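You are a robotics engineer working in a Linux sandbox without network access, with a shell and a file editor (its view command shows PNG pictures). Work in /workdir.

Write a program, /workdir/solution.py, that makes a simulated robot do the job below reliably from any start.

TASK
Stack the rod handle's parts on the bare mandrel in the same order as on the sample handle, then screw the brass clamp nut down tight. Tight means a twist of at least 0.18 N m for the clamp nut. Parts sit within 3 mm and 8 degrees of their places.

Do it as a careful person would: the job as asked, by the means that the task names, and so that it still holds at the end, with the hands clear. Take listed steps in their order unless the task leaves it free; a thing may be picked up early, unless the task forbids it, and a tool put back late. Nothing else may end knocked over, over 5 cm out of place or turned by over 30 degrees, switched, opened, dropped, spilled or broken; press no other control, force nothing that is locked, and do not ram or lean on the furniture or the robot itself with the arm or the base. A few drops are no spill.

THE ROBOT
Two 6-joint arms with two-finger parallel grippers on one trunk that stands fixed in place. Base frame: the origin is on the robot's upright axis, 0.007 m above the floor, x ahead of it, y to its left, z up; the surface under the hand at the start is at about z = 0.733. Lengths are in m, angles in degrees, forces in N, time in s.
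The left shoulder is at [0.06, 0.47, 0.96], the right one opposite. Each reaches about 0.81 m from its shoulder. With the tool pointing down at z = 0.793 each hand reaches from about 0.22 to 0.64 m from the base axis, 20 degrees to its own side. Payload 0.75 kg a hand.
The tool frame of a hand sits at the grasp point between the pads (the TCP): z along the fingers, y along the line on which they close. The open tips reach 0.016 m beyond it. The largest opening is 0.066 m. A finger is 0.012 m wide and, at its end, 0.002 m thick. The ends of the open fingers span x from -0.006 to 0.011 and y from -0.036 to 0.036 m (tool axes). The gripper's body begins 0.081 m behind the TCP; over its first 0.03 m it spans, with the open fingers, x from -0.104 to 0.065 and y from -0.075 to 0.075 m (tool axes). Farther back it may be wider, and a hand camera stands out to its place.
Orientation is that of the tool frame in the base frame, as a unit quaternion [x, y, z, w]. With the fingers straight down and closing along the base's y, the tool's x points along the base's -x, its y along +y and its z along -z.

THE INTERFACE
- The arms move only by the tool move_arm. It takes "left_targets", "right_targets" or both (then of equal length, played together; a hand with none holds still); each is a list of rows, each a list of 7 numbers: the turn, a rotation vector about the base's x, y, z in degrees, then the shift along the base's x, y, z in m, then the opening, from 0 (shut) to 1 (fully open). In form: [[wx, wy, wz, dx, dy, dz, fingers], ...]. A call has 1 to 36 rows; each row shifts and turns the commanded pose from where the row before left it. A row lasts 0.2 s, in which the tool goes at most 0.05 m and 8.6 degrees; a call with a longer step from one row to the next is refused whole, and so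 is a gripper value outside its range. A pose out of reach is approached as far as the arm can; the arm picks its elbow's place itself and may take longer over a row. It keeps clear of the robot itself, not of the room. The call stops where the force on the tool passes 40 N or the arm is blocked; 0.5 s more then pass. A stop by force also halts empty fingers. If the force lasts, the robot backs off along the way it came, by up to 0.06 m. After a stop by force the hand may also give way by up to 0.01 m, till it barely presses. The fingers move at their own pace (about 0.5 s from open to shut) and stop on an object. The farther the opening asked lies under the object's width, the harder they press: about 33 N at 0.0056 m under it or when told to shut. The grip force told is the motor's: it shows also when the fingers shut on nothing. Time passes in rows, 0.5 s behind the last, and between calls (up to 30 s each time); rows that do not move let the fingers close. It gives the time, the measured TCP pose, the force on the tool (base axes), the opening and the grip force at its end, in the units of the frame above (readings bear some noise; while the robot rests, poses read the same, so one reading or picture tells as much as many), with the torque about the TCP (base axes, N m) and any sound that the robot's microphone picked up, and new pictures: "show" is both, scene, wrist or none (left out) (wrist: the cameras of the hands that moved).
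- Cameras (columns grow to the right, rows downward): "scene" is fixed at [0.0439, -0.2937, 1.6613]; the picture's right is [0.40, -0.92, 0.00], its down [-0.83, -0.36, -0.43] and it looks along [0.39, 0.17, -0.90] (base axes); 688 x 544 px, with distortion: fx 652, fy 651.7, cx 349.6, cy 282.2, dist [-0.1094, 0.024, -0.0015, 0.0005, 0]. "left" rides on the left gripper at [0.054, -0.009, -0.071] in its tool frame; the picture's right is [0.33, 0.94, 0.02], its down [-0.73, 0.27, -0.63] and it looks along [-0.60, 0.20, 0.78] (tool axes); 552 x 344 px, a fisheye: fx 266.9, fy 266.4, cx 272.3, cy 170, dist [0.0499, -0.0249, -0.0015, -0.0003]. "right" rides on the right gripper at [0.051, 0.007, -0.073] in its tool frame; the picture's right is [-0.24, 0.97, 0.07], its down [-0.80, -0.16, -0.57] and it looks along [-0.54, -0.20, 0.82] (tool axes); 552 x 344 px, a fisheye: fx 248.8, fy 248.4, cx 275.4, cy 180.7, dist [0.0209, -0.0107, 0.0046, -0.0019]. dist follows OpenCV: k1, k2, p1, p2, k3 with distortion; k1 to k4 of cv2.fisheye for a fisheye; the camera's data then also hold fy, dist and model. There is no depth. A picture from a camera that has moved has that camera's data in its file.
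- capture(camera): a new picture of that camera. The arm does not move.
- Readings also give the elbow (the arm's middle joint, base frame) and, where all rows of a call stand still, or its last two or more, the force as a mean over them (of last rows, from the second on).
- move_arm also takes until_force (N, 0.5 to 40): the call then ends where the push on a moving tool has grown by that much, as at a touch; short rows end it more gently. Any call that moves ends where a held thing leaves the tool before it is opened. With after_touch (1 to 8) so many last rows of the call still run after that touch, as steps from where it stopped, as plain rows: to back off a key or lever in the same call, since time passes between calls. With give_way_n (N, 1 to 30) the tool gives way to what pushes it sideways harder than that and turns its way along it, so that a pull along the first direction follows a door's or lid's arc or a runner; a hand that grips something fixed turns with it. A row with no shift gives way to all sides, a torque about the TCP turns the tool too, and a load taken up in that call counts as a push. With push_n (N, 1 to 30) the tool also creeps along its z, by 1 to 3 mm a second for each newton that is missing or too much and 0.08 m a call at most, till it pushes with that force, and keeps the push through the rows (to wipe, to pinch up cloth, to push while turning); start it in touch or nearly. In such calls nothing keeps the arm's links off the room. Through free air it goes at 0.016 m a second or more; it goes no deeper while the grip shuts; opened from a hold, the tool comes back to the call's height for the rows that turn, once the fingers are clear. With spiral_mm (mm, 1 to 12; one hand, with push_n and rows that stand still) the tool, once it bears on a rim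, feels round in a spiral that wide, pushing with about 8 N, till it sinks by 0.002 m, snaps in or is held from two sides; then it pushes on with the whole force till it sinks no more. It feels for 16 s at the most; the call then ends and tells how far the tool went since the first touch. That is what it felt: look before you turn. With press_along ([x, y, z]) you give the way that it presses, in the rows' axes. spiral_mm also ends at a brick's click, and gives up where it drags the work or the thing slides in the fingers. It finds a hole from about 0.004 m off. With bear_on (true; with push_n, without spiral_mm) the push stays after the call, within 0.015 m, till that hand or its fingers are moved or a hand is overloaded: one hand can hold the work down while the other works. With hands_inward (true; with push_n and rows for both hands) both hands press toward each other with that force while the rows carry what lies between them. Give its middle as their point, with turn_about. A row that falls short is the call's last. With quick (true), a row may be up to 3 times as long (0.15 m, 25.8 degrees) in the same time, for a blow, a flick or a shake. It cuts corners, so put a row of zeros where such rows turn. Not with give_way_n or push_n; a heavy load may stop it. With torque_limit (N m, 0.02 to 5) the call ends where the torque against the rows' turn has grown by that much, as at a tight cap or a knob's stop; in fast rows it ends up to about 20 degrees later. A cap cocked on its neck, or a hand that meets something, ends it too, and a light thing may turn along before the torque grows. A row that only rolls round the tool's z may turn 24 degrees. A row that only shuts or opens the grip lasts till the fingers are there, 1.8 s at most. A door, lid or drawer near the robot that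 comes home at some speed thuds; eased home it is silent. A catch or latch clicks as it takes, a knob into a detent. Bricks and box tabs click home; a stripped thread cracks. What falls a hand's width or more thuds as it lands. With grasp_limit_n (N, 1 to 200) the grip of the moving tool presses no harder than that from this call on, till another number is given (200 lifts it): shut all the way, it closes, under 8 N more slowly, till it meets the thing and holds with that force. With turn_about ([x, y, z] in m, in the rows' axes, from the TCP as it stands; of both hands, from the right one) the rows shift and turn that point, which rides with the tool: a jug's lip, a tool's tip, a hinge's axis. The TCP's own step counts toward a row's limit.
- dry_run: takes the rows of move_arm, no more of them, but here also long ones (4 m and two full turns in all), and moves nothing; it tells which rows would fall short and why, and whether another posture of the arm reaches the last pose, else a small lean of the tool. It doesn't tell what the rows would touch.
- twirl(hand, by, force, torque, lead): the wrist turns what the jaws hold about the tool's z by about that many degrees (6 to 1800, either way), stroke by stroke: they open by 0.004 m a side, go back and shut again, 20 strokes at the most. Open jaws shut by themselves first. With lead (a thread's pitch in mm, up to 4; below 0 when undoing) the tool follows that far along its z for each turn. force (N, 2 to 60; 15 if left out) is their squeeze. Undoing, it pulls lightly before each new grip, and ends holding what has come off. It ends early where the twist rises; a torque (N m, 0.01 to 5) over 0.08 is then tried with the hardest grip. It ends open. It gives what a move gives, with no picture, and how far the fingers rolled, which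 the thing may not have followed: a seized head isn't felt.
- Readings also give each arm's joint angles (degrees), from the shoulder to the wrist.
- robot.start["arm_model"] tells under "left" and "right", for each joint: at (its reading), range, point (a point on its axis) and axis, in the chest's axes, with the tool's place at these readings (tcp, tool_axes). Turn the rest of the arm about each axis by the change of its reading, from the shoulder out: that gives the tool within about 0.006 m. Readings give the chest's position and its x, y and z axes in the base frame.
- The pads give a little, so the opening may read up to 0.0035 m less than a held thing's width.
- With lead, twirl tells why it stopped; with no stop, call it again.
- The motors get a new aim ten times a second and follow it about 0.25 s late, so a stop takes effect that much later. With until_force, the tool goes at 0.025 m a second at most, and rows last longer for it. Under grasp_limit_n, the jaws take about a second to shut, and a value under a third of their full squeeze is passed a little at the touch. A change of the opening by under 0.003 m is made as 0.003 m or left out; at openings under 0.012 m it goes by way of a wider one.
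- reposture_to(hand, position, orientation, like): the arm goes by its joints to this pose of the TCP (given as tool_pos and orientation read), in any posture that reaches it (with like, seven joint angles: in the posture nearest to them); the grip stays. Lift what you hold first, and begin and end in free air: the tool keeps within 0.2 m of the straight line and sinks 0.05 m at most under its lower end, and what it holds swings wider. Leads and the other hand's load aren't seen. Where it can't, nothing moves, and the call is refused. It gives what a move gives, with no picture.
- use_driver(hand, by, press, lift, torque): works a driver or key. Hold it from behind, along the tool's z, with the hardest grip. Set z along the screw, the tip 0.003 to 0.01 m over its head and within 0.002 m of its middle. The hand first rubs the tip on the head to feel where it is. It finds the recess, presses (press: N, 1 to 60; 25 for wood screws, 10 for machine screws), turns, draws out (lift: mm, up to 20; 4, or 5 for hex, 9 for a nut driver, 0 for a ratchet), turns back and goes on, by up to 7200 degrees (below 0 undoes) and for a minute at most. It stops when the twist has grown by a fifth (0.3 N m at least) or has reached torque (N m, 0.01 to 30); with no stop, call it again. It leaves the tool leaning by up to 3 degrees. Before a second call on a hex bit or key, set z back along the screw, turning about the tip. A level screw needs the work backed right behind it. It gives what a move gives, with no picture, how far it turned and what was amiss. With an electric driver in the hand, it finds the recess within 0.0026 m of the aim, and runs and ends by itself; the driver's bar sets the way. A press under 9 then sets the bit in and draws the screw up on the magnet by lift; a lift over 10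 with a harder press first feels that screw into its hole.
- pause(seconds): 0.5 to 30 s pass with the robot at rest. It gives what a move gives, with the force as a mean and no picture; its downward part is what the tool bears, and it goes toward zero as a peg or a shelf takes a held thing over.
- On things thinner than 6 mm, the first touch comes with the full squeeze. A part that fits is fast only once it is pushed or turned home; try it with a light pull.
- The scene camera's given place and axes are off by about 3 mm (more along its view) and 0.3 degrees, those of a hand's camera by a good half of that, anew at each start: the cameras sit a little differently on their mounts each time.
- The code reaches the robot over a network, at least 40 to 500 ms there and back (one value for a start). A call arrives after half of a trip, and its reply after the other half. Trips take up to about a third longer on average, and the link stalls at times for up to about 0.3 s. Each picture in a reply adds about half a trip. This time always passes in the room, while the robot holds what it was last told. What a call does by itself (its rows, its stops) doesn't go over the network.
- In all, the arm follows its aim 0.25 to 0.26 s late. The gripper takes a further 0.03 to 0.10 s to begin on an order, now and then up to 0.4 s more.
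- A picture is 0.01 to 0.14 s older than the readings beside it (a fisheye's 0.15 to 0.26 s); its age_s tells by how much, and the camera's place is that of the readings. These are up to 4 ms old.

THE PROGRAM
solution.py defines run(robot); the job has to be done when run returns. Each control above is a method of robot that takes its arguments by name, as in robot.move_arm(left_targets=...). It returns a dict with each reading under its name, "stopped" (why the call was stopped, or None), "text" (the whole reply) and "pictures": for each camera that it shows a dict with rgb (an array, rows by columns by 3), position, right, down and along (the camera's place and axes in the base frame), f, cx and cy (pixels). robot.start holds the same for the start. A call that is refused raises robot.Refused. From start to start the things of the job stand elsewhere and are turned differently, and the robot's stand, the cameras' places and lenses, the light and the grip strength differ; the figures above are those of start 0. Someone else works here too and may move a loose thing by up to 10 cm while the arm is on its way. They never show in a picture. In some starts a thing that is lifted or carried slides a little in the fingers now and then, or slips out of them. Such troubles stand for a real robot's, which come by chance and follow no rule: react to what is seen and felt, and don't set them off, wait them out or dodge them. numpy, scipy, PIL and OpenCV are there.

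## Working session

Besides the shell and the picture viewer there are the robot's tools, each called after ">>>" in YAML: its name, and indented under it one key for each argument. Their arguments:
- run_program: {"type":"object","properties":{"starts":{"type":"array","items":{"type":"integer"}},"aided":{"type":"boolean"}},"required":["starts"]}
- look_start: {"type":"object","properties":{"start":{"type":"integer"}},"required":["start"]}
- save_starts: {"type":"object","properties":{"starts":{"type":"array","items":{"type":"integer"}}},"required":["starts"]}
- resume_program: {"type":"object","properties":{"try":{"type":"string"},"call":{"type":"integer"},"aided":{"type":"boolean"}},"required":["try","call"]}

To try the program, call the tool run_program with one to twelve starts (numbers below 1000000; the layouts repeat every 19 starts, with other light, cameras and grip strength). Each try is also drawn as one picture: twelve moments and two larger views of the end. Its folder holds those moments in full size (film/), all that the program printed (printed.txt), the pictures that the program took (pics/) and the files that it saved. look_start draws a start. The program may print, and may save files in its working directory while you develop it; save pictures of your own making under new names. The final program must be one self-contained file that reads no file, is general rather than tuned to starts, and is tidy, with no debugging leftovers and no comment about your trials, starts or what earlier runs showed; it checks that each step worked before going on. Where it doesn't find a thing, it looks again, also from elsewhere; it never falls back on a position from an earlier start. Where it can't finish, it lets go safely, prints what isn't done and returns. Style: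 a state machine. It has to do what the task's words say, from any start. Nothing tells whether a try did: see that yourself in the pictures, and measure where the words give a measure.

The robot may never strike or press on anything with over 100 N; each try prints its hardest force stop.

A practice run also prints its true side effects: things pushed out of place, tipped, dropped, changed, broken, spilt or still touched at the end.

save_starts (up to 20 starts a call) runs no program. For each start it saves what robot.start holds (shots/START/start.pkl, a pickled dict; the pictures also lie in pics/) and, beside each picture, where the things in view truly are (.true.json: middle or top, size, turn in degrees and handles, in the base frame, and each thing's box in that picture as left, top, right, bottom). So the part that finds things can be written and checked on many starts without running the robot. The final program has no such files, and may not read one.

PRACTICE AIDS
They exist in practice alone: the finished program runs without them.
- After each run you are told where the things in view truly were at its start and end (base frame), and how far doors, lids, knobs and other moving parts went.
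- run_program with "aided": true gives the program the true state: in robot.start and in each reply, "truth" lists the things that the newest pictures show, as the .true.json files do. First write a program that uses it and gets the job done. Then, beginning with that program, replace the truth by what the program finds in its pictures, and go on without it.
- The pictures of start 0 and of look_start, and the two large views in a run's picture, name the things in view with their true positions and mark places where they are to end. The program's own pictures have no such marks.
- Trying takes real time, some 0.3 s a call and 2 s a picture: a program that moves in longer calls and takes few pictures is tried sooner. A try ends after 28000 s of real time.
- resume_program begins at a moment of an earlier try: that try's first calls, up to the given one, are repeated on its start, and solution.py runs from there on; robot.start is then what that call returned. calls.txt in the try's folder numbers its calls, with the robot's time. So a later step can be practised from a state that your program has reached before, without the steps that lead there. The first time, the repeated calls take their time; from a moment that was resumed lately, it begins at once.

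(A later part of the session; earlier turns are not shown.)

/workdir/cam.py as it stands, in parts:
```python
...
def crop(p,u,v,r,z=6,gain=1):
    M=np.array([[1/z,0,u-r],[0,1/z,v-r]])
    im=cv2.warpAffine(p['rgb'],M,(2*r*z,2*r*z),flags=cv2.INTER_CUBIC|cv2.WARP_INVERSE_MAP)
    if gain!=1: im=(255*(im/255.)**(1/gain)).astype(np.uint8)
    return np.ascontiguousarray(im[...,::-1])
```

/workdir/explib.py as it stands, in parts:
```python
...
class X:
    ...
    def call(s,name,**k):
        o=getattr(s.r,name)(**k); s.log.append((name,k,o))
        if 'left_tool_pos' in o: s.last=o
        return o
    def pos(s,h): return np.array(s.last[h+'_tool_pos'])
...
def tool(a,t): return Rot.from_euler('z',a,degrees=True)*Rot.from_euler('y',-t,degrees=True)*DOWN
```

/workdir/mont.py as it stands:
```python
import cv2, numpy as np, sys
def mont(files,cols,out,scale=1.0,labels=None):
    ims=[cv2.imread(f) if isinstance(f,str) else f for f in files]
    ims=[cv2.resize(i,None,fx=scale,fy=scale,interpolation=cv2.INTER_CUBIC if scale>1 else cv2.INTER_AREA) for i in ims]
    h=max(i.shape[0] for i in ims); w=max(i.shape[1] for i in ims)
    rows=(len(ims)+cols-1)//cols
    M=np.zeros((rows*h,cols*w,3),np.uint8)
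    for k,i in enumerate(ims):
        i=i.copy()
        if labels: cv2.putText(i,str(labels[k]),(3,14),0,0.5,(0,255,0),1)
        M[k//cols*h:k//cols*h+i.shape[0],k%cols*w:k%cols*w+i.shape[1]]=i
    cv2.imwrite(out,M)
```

>>> resume_program:
  try: "runs/007_start8"
  call: 25
  aided: true

```text
start 8: the program ran to its end; ended at 60 s after 12 calls; force stops 0; side effects: rh nut is still touched; picture: runs/008_start8/film.png
truly, at the start (base frame, m): mandrel stand middle [0.395, 0.076, 0.85], turned 86.0 degrees; butt ring middle [0.476, -0.077, 0.744], turned 31.0 degrees; trim ring middle [0.314, 0.173, 0.741], turned -132.0 degrees; long cork grip middle [0.324, -0.087, 0.76], turned 26.0 degrees; burl ring middle [0.394, -0.083, 0.743], turned 105.0 degrees; trim ring middle [0.455, -0.21, 0.741], turned 130.0 degrees; rod reel seat middle [0.455, 0.022, 0.766], turned 110.0 degrees; trim ring middle [0.412, -0.107, 0.741], turned 105.0 degrees; short cork grip middle [0.289, 0.217, 0.75], turned -99.0 degrees; burl ring middle [0.295, -0.055, 0.743], turned -173.0 degrees; winding check middle [0.279, 0.123, 0.742], turned -84.0 degrees; clamp nut middle [0.285, 0.02, 0.745], turned 179.0 degrees; lid middle [0.51, 0.066, 0.948], turned -77.0 degrees; sample rod handle middle [0.449, 0.203, 0.852], turned -104.0 degrees; water bottle middle [0.51, 0.066, 0.844], turned -77.0 degrees; spooler plug middle [0.582, 0.156, 0.8], turned -89.0 degrees
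truly, at the end (base frame, m): mandrel stand middle [0.388, 0.072, 0.853], turned 86.0 degrees; butt ring middle [0.476, -0.077, 0.744], turned 31.0 degrees; trim ring middle [0.314, 0.173, 0.741], turned -132.0 degrees; long cork grip middle [0.324, -0.087, 0.76], turned 26.0 degrees; burl ring middle [0.394, -0.083, 0.743], turned 105.0 degrees; trim ring middle [0.455, -0.21, 0.741], turned 130.0 degrees; rod reel seat middle [0.455, 0.022, 0.766], turned 110.0 degrees; trim ring middle [0.412, -0.107, 0.741], turned 105.0 degrees; short cork grip middle [0.289, 0.217, 0.75], turned -99.0 degrees; winding check middle [0.279, 0.123, 0.742], turned -84.0 degrees; clamp nut middle [0.382, 0.068, 0.966], turned 155.0 degrees; lid middle [0.51, 0.066, 0.948], turned -77.0 degrees; water bottle middle [0.51, 0.066, 0.844], turned -77.0 degrees; sample rod handle middle [0.449, 0.203, 0.852], turned -104.0 degrees; spooler plug middle [0.582, 0.156, 0.8], turned -89.0 degrees; soaking tub middle [0.573, -0.095, 0.774], turned -89.0 degrees
1 left asked [ 0.  0. -6.] went [ 0.   0.  -2.3] at [0.388  0.0784 0.9743] tilt [  0.6   0.9 -49.8] F [7.0, -5.7, 5.9] M [0.11, 0.1, -0.02] w 0.0238 27.4 t 43.0 None
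   part [0.395, 0.076, 0.964] yaw -168.0 tilt 0 [0.957, 0.971] stand [0.395, 0.076, 0.85] 86.0 0 [0.738, 0.963] []
[170.0, -170.0]
2 left asked [0. 0. 0.] went [0.7 2.8 1.7] at [0.3887 0.0812 0.976 ] tilt [  -0.5    1.2 -108.7] F [-1.9, 5.5, -5.5] M [-0.08, -0.4, 0.08] w 0.023 27.1 t 45.3 None
   part [0.387, 0.075, 0.965] yaw 142.0 tilt 2 [0.958, 0.973] stand [0.391, 0.076, 0.852] 86.0 2 [0.737, 0.966] []
3 left asked [0. 0. 0.] went [0.5 1.5 2.8] at [0.3892 0.0827 0.9788] tilt [  -1.3    1.3 -132.6] F [-2.2, 4.2, -3.4] M [-0.11, -0.13, -0.01] w 0.0 20.0 t 47.2 stopped in row 3 (left hand): the held thing left the tool; the commanded pose is now the measured one
   part [0.382, 0.068, 0.966] yaw 155.0 tilt 4 [0.958, 0.975] stand [0.388, 0.072, 0.853] 86.0 4 [0.736, 0.969] ['stopped in row 3 (left hand): the held thing left the tool; the commanded pose is now the measured one']
['fingers rolled: 0.0', 'strokes: 0', 'stopped: the jaws are shut, and hold nothing'] 49.7 [0.3892 0.0827 0.9788] [0.916, 0.402, -0.009, -0.009] [49.4, 32.9, 0.0, 57.3, 0.6, 91.1, -83.3] 0.0 11.993548154830933
   part [0.382, 0.068, 0.966] yaw 155.0 tilt 4 [0.958, 0.975] stand [0.388, 0.072, 0.853] 86.0 4 [0.736, 0.969]
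['fingers rolled: 0.0', 'strokes: 0', 'stopped: the jaws are shut, and hold nothing'] 52.6 [0.3892 0.0827 0.9788] [0.916, 0.402, -0.009, -0.009] [49.4, 32.9, 0.0, 57.3, 0.6, 91.1, -83.3] 0.0 15.224623203277588
   part [0.382, 0.068, 0.966] yaw 155.0 tilt 4 [0.958, 0.975] stand [0.388, 0.072, 0.853] 86.0 4 [0.736, 0.969]
['fingers rolled: 0.0', 'strokes: 0', 'stopped: the jaws are shut, and hold nothing'] 55.5 [0.3892 0.0827 0.9788] [0.916, 0.402, -0.009, -0.009] [49.4, 32.9, 0.0, 57.3, 0.6, 91.1, -83.3] 0.0 18.934781312942505
   part [0.382, 0.068, 0.966] yaw 155.0 tilt 4 [0.958, 0.975] stand [0.388, 0.072, 0.853] 86.0 4 [0.736, 0.969]
['fingers rolled: 0.0', 'strokes: 0', 'stopped: the jaws are shut, and hold nothing'] 58.4 [0.3892 0.0827 0.9788] [0.916, 0.402, -0.009, -0.009] [49.4, 32.9, 0.0, 57.3, 0.6, 91.1, -83.3] 0.0 21.869362354278564
   part [0.382, 0.068, 0.966] yaw 155.0 tilt 4 [0.958, 0.975] stand [0.388, 0.072, 0.853] 86.0 4 [0.736, 0.969]
```

```bash
cd /workdir; d=$(ls -d runs/* | tail -1); cut -c1-400 $d/printed.txt | head -8
```

```text
1 left asked [ 0.  0. -6.] went [ 0.   0.  -2.3] at [0.388  0.0784 0.9743] tilt [  0.6   0.9 -49.8] F [7.0, -5.7, 5.9] M [0.11, 0.1, -0.02] w 0.0238 27.4 t 43.0 None
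   part [0.395, 0.076, 0.964] yaw -168.0 tilt 0 [0.957, 0.971] stand [0.395, 0.076, 0.85] 86.0 0 [0.738, 0.963] []
[170.0, -170.0]
2 left asked [0. 0. 0.] went [0.7 2.8 1.7] at [0.3887 0.0812 0.976 ] tilt [  -0.5    1.2 -108.7] F [-1.9, 5.5, -5.5] M [-0.08, -0.4, 0.08] w 0.023 27.1 t 45.3 None
   part [0.387, 0.075, 0.965] yaw 142.0 tilt 2 [0.958, 0.973] stand [0.391, 0.076, 0.852] 86.0 2 [0.737, 0.966] []
3 left asked [0. 0. 0.] went [0.5 1.5 2.8] at [0.3892 0.0827 0.9788] tilt [  -1.3    1.3 -132.6] F [-2.2, 4.2, -3.4] M [-0.11, -0.13, -0.01] w 0.0 20.0 t 47.2 stopped in row 3 (left hand): the held thing left the tool; the commanded pose is now the measured one
   part [0.382, 0.068, 0.966] yaw 155.0 tilt 4 [0.958, 0.975] stand [0.388, 0.072, 0.853] 86.0 4 [0.736, 0.969] ['stopped in row 3 (left hand): the held thing left the tool; the commanded pose is now the measured one']
['fingers rolled: 0.0', 'strokes: 0', 'stopped: the jaws are shut, and hold nothing'] 49.7 [0.3892 0.0827 0.9788] [0.916, 0.402, -0.009, -0.009] [49.4, 32.9, 0.0, 57.3, 0.6, 91.1, -83.3] 0.0 11.993548154830933
```

```bash
cd /workdir; cat > kin.py <<'E'
import numpy as np
from scipy.spatial.transform import Rotation as Rot
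L1,L2,L3,OFF=0.30585,0.3,0.1997,np.radians(11.23)
T0=np.array([[0,0,1.],[0,1,0],[-1,0,0]])
SH={'left':np.array([0.06,0.47,0.96]),'right':np.array([0.06,-0.47,0.96])}
def rot(ax,a):
    a=np.asarray(a,float); M=np.zeros(a.shape+(3,3)); i,j=(ax+1)%3,(ax+2)%3
    M[...,ax,ax]=1; M[...,i,i]=M[...,j,j]=np.cos(a); M[...,j,i]=np.sin(a); M[...,i,j]=-np.sin(a); return M
def fk(h,q):
    q=np.asarray(q,float)
    A=rot(2,q[...,0]); U=A@rot(1,q[...,1]+OFF); F=A@rot(1,q[...,1]+q[...,2]-np.pi/2)
    W=F@rot(0,q[...,3])@rot(1,q[...,4])@rot(0,q[...,5])
    return SH[h]+L1*U[...,2]+L2*F[...,0]+L3*W[...,0],W@T0
def ik(h,p,R):
    w=p-L3*R[...,2]-SH[h]; a=np.arctan2(w[...,1],w[...,0]); r=np.hypot(w[...,0],w[...,1]); d=np.linalg.norm(w,axis=-1)
    bend=np.arccos(np.clip((d*d-L1*L1-L2*L2)/(2*L1*L2),-1,1))
    up=np.arctan2(r,w[...,2])-np.arctan2(L2*np.sin(bend),L1+L2*np.cos(bend))
    F=rot(2,a)@rot(1,up+bend-np.pi/2); M=np.swapaxes(F,-1,-2)@R@T0.T
    return np.stack([a,up-OFF,bend+OFF,np.arctan2(M[...,1,0],-M[...,2,0]),np.arccos(np.clip(M[...,0,0],-1,1)),np.arctan2(M[...,0,1],M[...,0,2])],-1)
def jac(h,q):
    p,R=fk(h,q); J=np.zeros((6,6))
    for i in range(6):
        d=np.zeros(6); d[i]=1e-6; p2,R2=fk(h,q+d); J[:3,i]=(p2-p)/1e-6; J[3:,i]=Rot.from_matrix(R2@R.T).as_rotvec()/1e-6
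    return J
E
cat > t.py <<'E'
import pickle,sys
from kin import *
np.set_printoptions(precision=2,suppress=True,linewidth=200)
for run,h in (('007_start8','left'),('005_start15','right')):
    L=pickle.load(open(f'runs/{run}/log.pkl','rb'))
    o=L[0][2]; pose=lambda o:(np.array(o[h+'_tool_pos']),Rot.from_quat(o[h+'_orientation']).as_matrix())
    cp,cR=pose(o); ql=ik(h,cp,cR); print(np.degrees(ql),o[h+'_joint angles'])
    for i,(n,k,o) in enumerate(L[1:],1):
        if n!='move_arm' or h+'_targets' not in k: continue
        for r in k[h+'_targets']: cp=cp+r[3:6]; cR=Rot.from_rotvec(r[:3],degrees=True).as_matrix()@cR
        p,R=pose(o)
        if o['stopped']: cp[2]=p[2]
        q=ik(h,p,R); tau=jac(h,q).T@np.r_[o[h+'_force'],o[h+'_moment']]
        print(i,'dq',np.degrees(q-ql),'cmd-q',np.degrees(ik(h,cp,cR)-q),'tau',tau); ql=q
    print(np.degrees(ql),o[h+'_joint angles'])
E
python3 t.py
```

```text
[-51.59  15.54  71.89  -0.    93.3  -51.59] [51.6, 15.6, 0.0, 71.8, 0.0, 93.4, 51.5]
2 dq [-11.21  15.14 -21.09  -1.13   5.08  51.56] cmd-q [-0.62  0.58 -0.53  1.02  0.09  0.04] tau [-0.23  1.18  2.62 -0.07  1.85 -0.04]
3 dq [ -0.54   5.43  25.23   0.86 -30.53   0.3 ] cmd-q [-0.72  1.06 -0.5   1.36 -0.38 -0.8 ] tau [ 0.1  -0.88 -0.61 -0.03  0.   -0.01]
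4 dq [-0.12  4.99  2.22  0.28 -7.18  0.03] cmd-q [-0.7   1.11 -0.58  1.45 -0.33 -1.3 ] tau [-0.03 -1.32 -1.04 -0.06 -0.18 -0.04]
6 dq [-0.02  1.8   1.1  -0.04 -3.05  0.01] cmd-q [-0.67  1.37 -1.21  1.53  0.21 -1.69] tau [ 0.48 -1.01 -0.99  0.16 -0.25  0.01]
7 dq [-0.01  2.59  0.36 -0.   -2.94 -0.01] cmd-q [-0.66  0.75 -1.52  1.56  1.13 -1.74] tau [-0.32 -4.   -2.05 -0.17 -0.09  0.03]
8 dq [0. 0. 0. 0. 0. 0.] cmd-q [-0.66  0.41 -1.51  1.56  1.47 -1.73] tau [ 0.08 -2.41 -1.92  0.02 -0.65  0.06]
9 dq [ 0.    0.05 -0.03 -0.03  0.24  0.02] cmd-q [-0.66  0.36 -1.48  1.59  1.23 -1.75] tau [ 0.9   0.14  0.62  0.25  0.28 -0.03]
10 dq [  0.09 -12.59 -33.78   0.18  45.67  -0.19] cmd-q [-0.71 -0.07  0.41  1.23  0.36 -0.74] tau [ 0.11  0.91  2.2   0.02  1.74 -0.03]
11 dq [13.59  2.3  -1.7  -0.    0.06 -0.  ] cmd-q [-0.46 -0.2   1.24  1.12 -0.38 -0.81] tau [-0.16  1.73  3.   -0.02  2.12 -0.  ]
14 dq [ 0.03 -0.11  7.06 -0.03 -4.69  0.07] cmd-q [-0.8  -2.56  1.52  1.13 -0.55 -1.28] tau [ 0.19 -0.51 -2.71  0.1  -2.35  0.01]
16 dq [-0.24 -0.55  0.8   0.04 -0.35 -0.39] cmd-q [-0.81 -2.54  1.62  1.09 -0.56 -1.16] tau [ 0.04 -0.37 -2.62  0.05 -2.3  -0.03]
18 dq [ 0.01 -0.24  0.9   0.   -0.65  0.01] cmd-q [-0.82 -2.33  1.17  1.09 -0.32 -1.17] tau [-0.45 -0.7  -2.79 -0.14 -2.25  0.01]
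20 dq [-0.11 -0.05  0.12 -0.01 -0.32 -0.11] cmd-q [-0.79 -2.13  1.36  1.1  -0.45 -1.15] tau [ 0.44 -0.41 -2.17  0.21 -1.83  0.01]
22 dq [ 0.01  0.07  0.92 -0.05 -0.88  0.01] cmd-q [-0.8  -2.25  1.3   1.15 -0.38 -1.17] tau [ 0.06 -0.63 -2.57  0.06 -2.03  0.01]
24 dq [ 0.   -0.65  2.34  0.04 -2.31 -0.  ] cmd-q [-0.8  -1.68  1.38  1.11 -0.41 -1.22] tau [ 0.55 -0.92 -2.48  0.22 -1.79 -0.01]Traceback (most recent call last):
  File "/workdir/t.py", line 15, in <module>
    print(np.degrees(ql),o[h+'_joint angles'])
                         ~^^^^^^^^^^^^^^^^^^^
KeyError: 'left_joint angles'
```

```bash
cd /workdir; cat explib.py kin.py > solution.py; cat >> solution.py <<'E'
def run(robot):
    x=X(robot); np.set_printoptions(precision=2); out=[]
    for h in ('right','left'):
        C=[x.pos(h),x.rot(h).as_matrix()]
        def to(p,R,n=None,hold=0):
            d=p-C[0]; w=Rot.from_matrix(R@C[1].T).as_rotvec(degrees=True)
            n=n or int(max(1,np.ceil(np.linalg.norm(d)/0.03),np.ceil(np.linalg.norm(w)/7)))
            o=x.call('move_arm',**{h+'_targets':[[*map(float,w/n),*map(float,d/n),1.0]]*n+[[0,0,0,0,0,0,1.0]]*hold})
            C[0],C[1]=p,R
            qc=ik(h,p,R); qm=ik(h,x.pos(h),x.rot(h).as_matrix())
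            out.append((h,qc,qm,o[h+'_joint angles'],o[h+'_force'],o[h+'_moment'],o['stopped']))
        sg=1 if h=='left' else -1
        for r,z in ((0.50,1.02),(0.42,0.90)):
            a=-sg*(40 if z>1 else 15); p=SH[h]+r*np.array([np.cos(np.radians(a)),np.sin(np.radians(a)),0]); p[2]=z+0.04
            R=tool(a,0).as_matrix()
            to(p,R); q0=ik(h,p,R)
            for k in [0,1,2,3,4,5,4,3,2,1,0,-1,-2,-3,-4,-5,-4,-3,-2,-1,0,0,0]:
                to(*fk(h,q0+np.radians(k*0.6)*np.array([1,1,-1,1,1,1])))
            for k in [3,-3,3,0]:
                to(*fk(h,q0+np.radians(k)*np.array([1,1,-1,1,1,1])))
        to(SH[h]+[0.3,0,0.12],tool(0,0).as_matrix())
    pickle.dump(out,open('id.pkl','wb'))
E

```

```text
(no output)
```

>>> run_program:
  starts: [8]

```text
start 8: the program ran to its end; ended at 135 s after 114 calls; force stops 0; side effects: none; picture: runs/009_start8/film.png
truly, at the start (base frame, m): mandrel stand middle [0.395, 0.076, 0.85], turned 86.0 degrees; butt ring middle [0.476, -0.077, 0.744], turned 31.0 degrees; trim ring middle [0.314, 0.173, 0.741], turned -132.0 degrees; long cork grip middle [0.324, -0.087, 0.76], turned 26.0 degrees; burl ring middle [0.394, -0.083, 0.743], turned 105.0 degrees; trim ring middle [0.455, -0.21, 0.741], turned 130.0 degrees; rod reel seat middle [0.455, 0.022, 0.766], turned 110.0 degrees; trim ring middle [0.412, -0.107, 0.741], turned 105.0 degrees; short cork grip middle [0.289, 0.217, 0.75], turned -99.0 degrees; burl ring middle [0.295, -0.055, 0.743], turned -173.0 degrees; winding check middle [0.279, 0.123, 0.742], turned -84.0 degrees; clamp nut middle [0.285, 0.02, 0.745], turned 179.0 degrees; lid middle [0.51, 0.066, 0.948], turned -77.0 degrees; sample rod handle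 middle [0.449, 0.203, 0.852], turned -104.0 degrees; water bottle middle [0.51, 0.066, 0.844], turned -77.0 degrees; spooler plug middle [0.582, 0.156, 0.8], turned -89.0 degrees
truly, at the end (base frame, m): mandrel stand middle [0.395, 0.076, 0.85], turned 86.0 degrees; butt ring middle [0.476, -0.077, 0.744], turned 31.0 degrees; trim ring middle [0.314, 0.173, 0.741], turned -132.0 degrees; long cork grip middle [0.324, -0.087, 0.76], turned 26.0 degrees; burl ring middle [0.394, -0.083, 0.743], turned 105.0 degrees; trim ring middle [0.455, -0.21, 0.741], turned 130.0 degrees; rod reel seat middle [0.455, 0.022, 0.766], turned 110.0 degrees; trim ring middle [0.412, -0.107, 0.741], turned 105.0 degrees; short cork grip middle [0.289, 0.217, 0.75], turned -99.0 degrees; burl ring middle [0.295, -0.055, 0.743], turned -173.0 degrees; winding check middle [0.279, 0.123, 0.742], turned -84.0 degrees; clamp nut middle [0.285, 0.02, 0.745], turned 179.0 degrees; power switch middle [0.618, -0.423, 0.84], turned to 12.0 degrees (shut -12.0, open 12.0); motor shaft middle [0.583, -0.569, 0.822], turned to -0.0 degrees (shut 0.0, open 360.0); take-up spool middle [0.568, -0.613, 0.822], turned -19.0 degrees; jog button middle [0.618, -0.421, 0.814], slid to -0.0 (shut 0.0, open 0.004)
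truly, parts that move: power switch turns from -12 (shut) to 12 (open) degrees: 12 at the start, 12 to 12 on the way, 12 at the end; jog button slides from 0 (shut) to 4 (open) mm: -0 at the start, -0 to -0 on the way, -0 at the end; speed dial turns from 0 (shut) to 240 (open) degrees: 0 at the start, 0 to 0 on the way, 0 at the end; motor shaft turns from 0 (shut) to 360 (open) degrees: -0 at the start, -0 to -0 on the way, -0 at the end
```

```bash
cd /workdir; d=$(ls -d runs/* | tail -1); python3 -c "
import pickle,numpy as np
np.set_printoptions(precision=2,suppress=True,linewidth=200,floatmode='fixed',sign=' ')
o=pickle.load(open('$d/id.pkl','rb'))
for i,(h,qc,qm,j,F,M,s) in enumerate(o):
    if i<42 or 57<=i<85: print(i,h[0],'%.1f'%np.degrees(qc[3]),np.degrees(qc-qm),F,s or '')
"
```

```text
0 r 0.0 [ 0.19  0.16  0.06 -0.87 -0.52 -0.27] [-9.2, -7.4, -5.3] 
1 r -0.0 [ 0.31  0.20 -0.09 -0.98 -0.37  0.03] [-8.8, -7.7, -5.6] 
2 r 0.6 [ 0.59  0.00  0.23 -0.94 -0.68  0.16] [-9.0, -8.5, -5.2] 
3 r 1.2 [ 0.65 -0.28  0.87 -0.94 -0.94  0.43] [-9.3, -8.6, -6.1] 
4 r 1.8 [ 0.55 -0.39  1.03 -0.94 -1.13  0.15] [-9.5, -9.0, -5.9] 
5 r 2.4 [ 0.53  0.21  0.38 -0.74 -0.44  0.49] [-1.5, -3.1, -1.2] 
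6 r 3.0 [ 0.59 -0.04  0.53 -0.86 -0.67 -0.01] [-8.1, -8.1, -5.1] 
7 r 2.4 [ 0.25 -0.80  1.43 -1.02 -1.35 -0.23] [-1.1, -0.1, -0.1] 
8 r 1.8 [ 0.26 -1.26  0.95 -1.20 -0.81  0.06] [6.8, 5.9, 3.4] 
9 r 1.2 [ 0.48 -1.81  1.35 -1.56 -1.14  0.36] [6.0, 5.2, 3.3] 
10 r 0.6 [ 0.44 -2.50  1.59 -1.50 -1.29 -0.09] [10.1, 9.2, 4.6] 
11 r -0.0 [ 0.35 -2.44  1.26 -1.37 -1.15  0.13] [9.3, 9.0, 2.5] 
12 r -0.6 [ 0.37 -2.61  1.42 -1.26 -1.26  0.34] [8.6, 6.0, 2.6] 
13 r -1.2 [ 0.32 -2.81  1.77 -1.17 -1.50  0.10] [10.3, 8.3, 5.8] 
14 r -1.8 [ 0.31 -2.80  1.91 -1.16 -1.59  0.20] [10.2, 8.2, 4.4] 
15 r -2.4 [ 0.28 -2.70  1.61 -1.20 -1.43  0.19] [8.1, 6.2, 3.8] 
16 r -3.0 [ 0.35 -2.75  1.73 -1.26 -1.53  0.17] [10.8, 9.3, 5.5] 
17 r -2.4 [ 0.74 -1.94  0.81 -1.22 -0.66  0.43] [10.0, 7.0, 3.7] 
18 r -1.8 [ 0.70 -1.46  0.58 -1.24 -0.73  0.24] [-4.6, -4.1, -4.6] 
19 r -1.2 [ 0.57 -0.79  0.74 -0.94 -0.76  0.52] [-6.4, -6.8, -5.3] 
20 r -0.6 [ 0.47 -0.32  0.45 -0.67 -0.59  0.22] [-6.5, -5.6, -4.3] 
21 r -0.0 [ 0.65  0.02  0.50 -1.17 -0.60  0.10] [-9.3, -7.5, -5.3] 
22 r -0.0 [ 0.64  0.04  0.45 -1.17 -0.58  0.10] [-9.0, -7.3, -5.4] 
23 r -0.0 [ 0.64  0.04  0.45 -1.17 -0.58  0.10] [-8.8, -8.3, -5.1] 
24 r 3.0 [ 0.62  0.35 -0.32 -0.90 -0.07  0.40] [-9.6, -9.1, -6.2] 
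25 r -3.0 [ 0.40 -2.75  2.06 -1.56 -1.65  0.16] [10.4, 8.0, 4.7] 
26 r 3.0 [ 0.63  0.22  0.09 -0.80 -0.39  0.32] [-9.4, -8.7, -5.4] 
27 r -0.0 [ 0.49 -2.66  2.00 -1.48 -1.63 -0.03] [9.1, 7.9, 4.0] 
28 r 0.0 [ 0.37 -1.37  0.70 -1.10 -1.28  0.88] [7.9, 2.5, 0.2] 
29 r -0.0 [ 0.41 -1.34  0.64 -1.10 -1.25  0.93] [7.1, 2.0, -0.3] 
30 r 0.6 [ 0.64 -0.70 -0.03 -0.86 -0.45  0.80] [4.0, 0.3, -1.0] 
31 r 1.2 [ 0.88 -0.16 -0.19 -1.28 -0.57  1.35] [-4.3, -1.1, -2.6] 
32 r 1.8 [ 0.79  0.49 -0.56 -1.07 -0.29  1.37] [-5.7, -2.2, -1.0] 
33 r 2.4 [ 0.71  0.84 -0.44 -0.81 -0.52  0.77] [-7.6, -1.6, -1.5] 
34 r 3.0 [ 0.67  0.76 -0.28 -0.84 -0.69  0.90] [-7.1, -2.2, -1.5] 
35 r 2.4 [ 0.30  0.09  0.41 -1.02 -1.03  0.40] [2.4, 0.0, 1.3] 
36 r 1.8 [ 0.34 -0.40  0.64 -1.18 -1.14  0.81] [5.1, 1.0, 1.7] 
37 r 1.2 [ 0.55 -1.05  0.41 -1.53 -1.05  0.98] [7.4, 3.1, 0.7] 
38 r 0.6 [ 0.56 -1.55  0.59 -1.34 -1.09  0.77] [8.3, 1.9, 0.9] 
39 r -0.0 [ 0.31 -1.61  0.75 -1.13 -1.32  0.84] [7.6, 1.4, -0.6] 
40 r -0.6 [ 0.53 -1.25  0.24 -1.58 -0.76  1.02] [8.4, 2.6, 0.6] 
41 r -1.2 [ 0.52 -1.54  0.73 -1.42 -1.29  0.77] [8.2, 3.3, -0.8] 
57 l 0.0 [-0.25  0.40 -0.37  1.01 -0.03  0.13] [-8.0, 4.7, -3.9] 
58 l 0.0 [-0.33  0.07  0.32  1.13 -0.37 -0.02] [-6.0, 4.7, -2.7] 
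59 l 0.6 [-0.22  0.12  0.21  1.13 -0.16 -0.07] [-9.2, 7.2, -5.6] 
60 l 1.2 [-0.13  0.21  0.31  1.02 -0.23  0.05] [-6.5, 5.7, -3.0] 
61 l 1.8 [-0.28  0.08  0.36  1.29 -0.48 -0.19] [-8.6, 6.2, -3.8] 
62 l 2.4 [-0.34 -0.07  0.63  1.41 -0.49  0.08] [-9.2, 6.5, -4.3] 
63 l 3.0 [-0.22 -0.09  0.97  1.25 -0.66  0.00] [-8.8, 6.2, -3.8] 
64 l 2.4 [-0.43 -0.73  1.46  0.67 -1.13 -0.20] [-0.1, 0.0, 0.9] 
65 l 1.8 [-0.65 -1.29  1.37  1.04 -0.92 -0.48] [3.9, -2.3, 1.7] 
66 l 1.2 [-0.61 -1.98  1.57  1.01 -1.11 -0.29] [7.6, -6.0, 3.7] 
67 l 0.6 [-0.58 -2.45  1.25  0.96 -0.99 -0.36] [8.3, -5.8, 1.9] 
68 l 0.0 [-0.64 -2.64  1.49  0.98 -1.18 -0.37] [9.3, -6.5, 3.5] 
69 l -0.6 [-0.66 -2.46  1.11  1.07 -0.98 -0.12] [5.9, -4.7, 0.7] 
70 l -1.2 [-0.66 -2.49  1.23  1.13 -1.05 -0.47] [6.1, -6.0, 1.6] 
71 l -1.8 [-0.62 -2.70  1.51  1.03 -1.02 -0.33] [10.4, -7.5, 4.9] 
72 l -2.4 [-0.54 -2.48  1.24  0.91 -0.84 -0.04] [9.3, -8.3, 4.3] 
73 l -3.0 [-0.53 -2.41  1.20  0.92 -0.83 -0.49] [9.2, -8.0, 4.0] 
74 l -2.4 [-0.18 -1.72  0.80  1.25 -0.76  0.19] [-1.7, 1.7, -3.8] 
75 l -1.8 [-0.36 -1.23  0.64  1.45 -0.46 -0.07] [2.8, -1.8, 1.4] 
76 l -1.2 [-0.36 -0.43  0.44  1.39 -0.38 -0.09] [-6.1, 5.1, -5.8] 
77 l -0.6 [-0.30  0.00  0.60  1.40 -0.49 -0.12] [-7.8, 6.5, -4.3] 
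78 l 0.0 [-0.32 -0.03  0.69  1.39 -0.66  0.28] [-8.8, 6.7, -4.6] 
79 l 0.0 [-0.32 -0.03  0.69  1.39 -0.66  0.28] [-8.4, 6.8, -5.2] 
80 l 0.0 [-0.32 -0.03  0.69  1.39 -0.66  0.28] [-8.0, 6.1, -5.1] 
81 l 3.0 [-0.18  0.07  0.62  1.32 -0.70  0.02] [-8.7, 6.4, -3.9] 
82 l -3.0 [-0.64 -2.79  2.09  0.87 -1.49 -0.35] [9.8, -8.0, 4.5] 
83 l 3.0 [-0.20  0.17  0.30  1.18 -0.40  0.34] [-9.5, 7.2, -3.8] 
84 l 0.0 [-0.66 -2.53  1.16  1.02 -1.08 -0.42] [7.4, -4.7, 1.8] 
```

```bash
cd /workdir; cat > t.py <<'E'
import pickle, json, numpy as np, cv2
from mont import mont
from cam import *
rows=[]
for i in range(0,38,2):
    s=pickle.load(open(f'shots/{i}/start.pkl','rb'))
    t=json.load(open(f'shots/{i}/pics/000_scene.true.json'))['things']
    t=[x for x in t if 'size' in x and x['size'][0]<0.0305][:11]
    for x in t:
        b=x['box']; rows.append(crop(s['pictures']['scene'],(b[0]+b[2])/2,(b[1]+b[3])/2,21,2))
mont(rows,22,'v/a.png')
E
python3 t.py
```

```text
Traceback (most recent call last):
  File "/workdir/t.py", line 10, in <module>
    b=x['box']; rows.append(crop(s['pictures']['scene'],(b[0]+b[2])/2,(b[1]+b[3])/2,21,2))
      ~^^^^^^^
KeyError: 'box'
```

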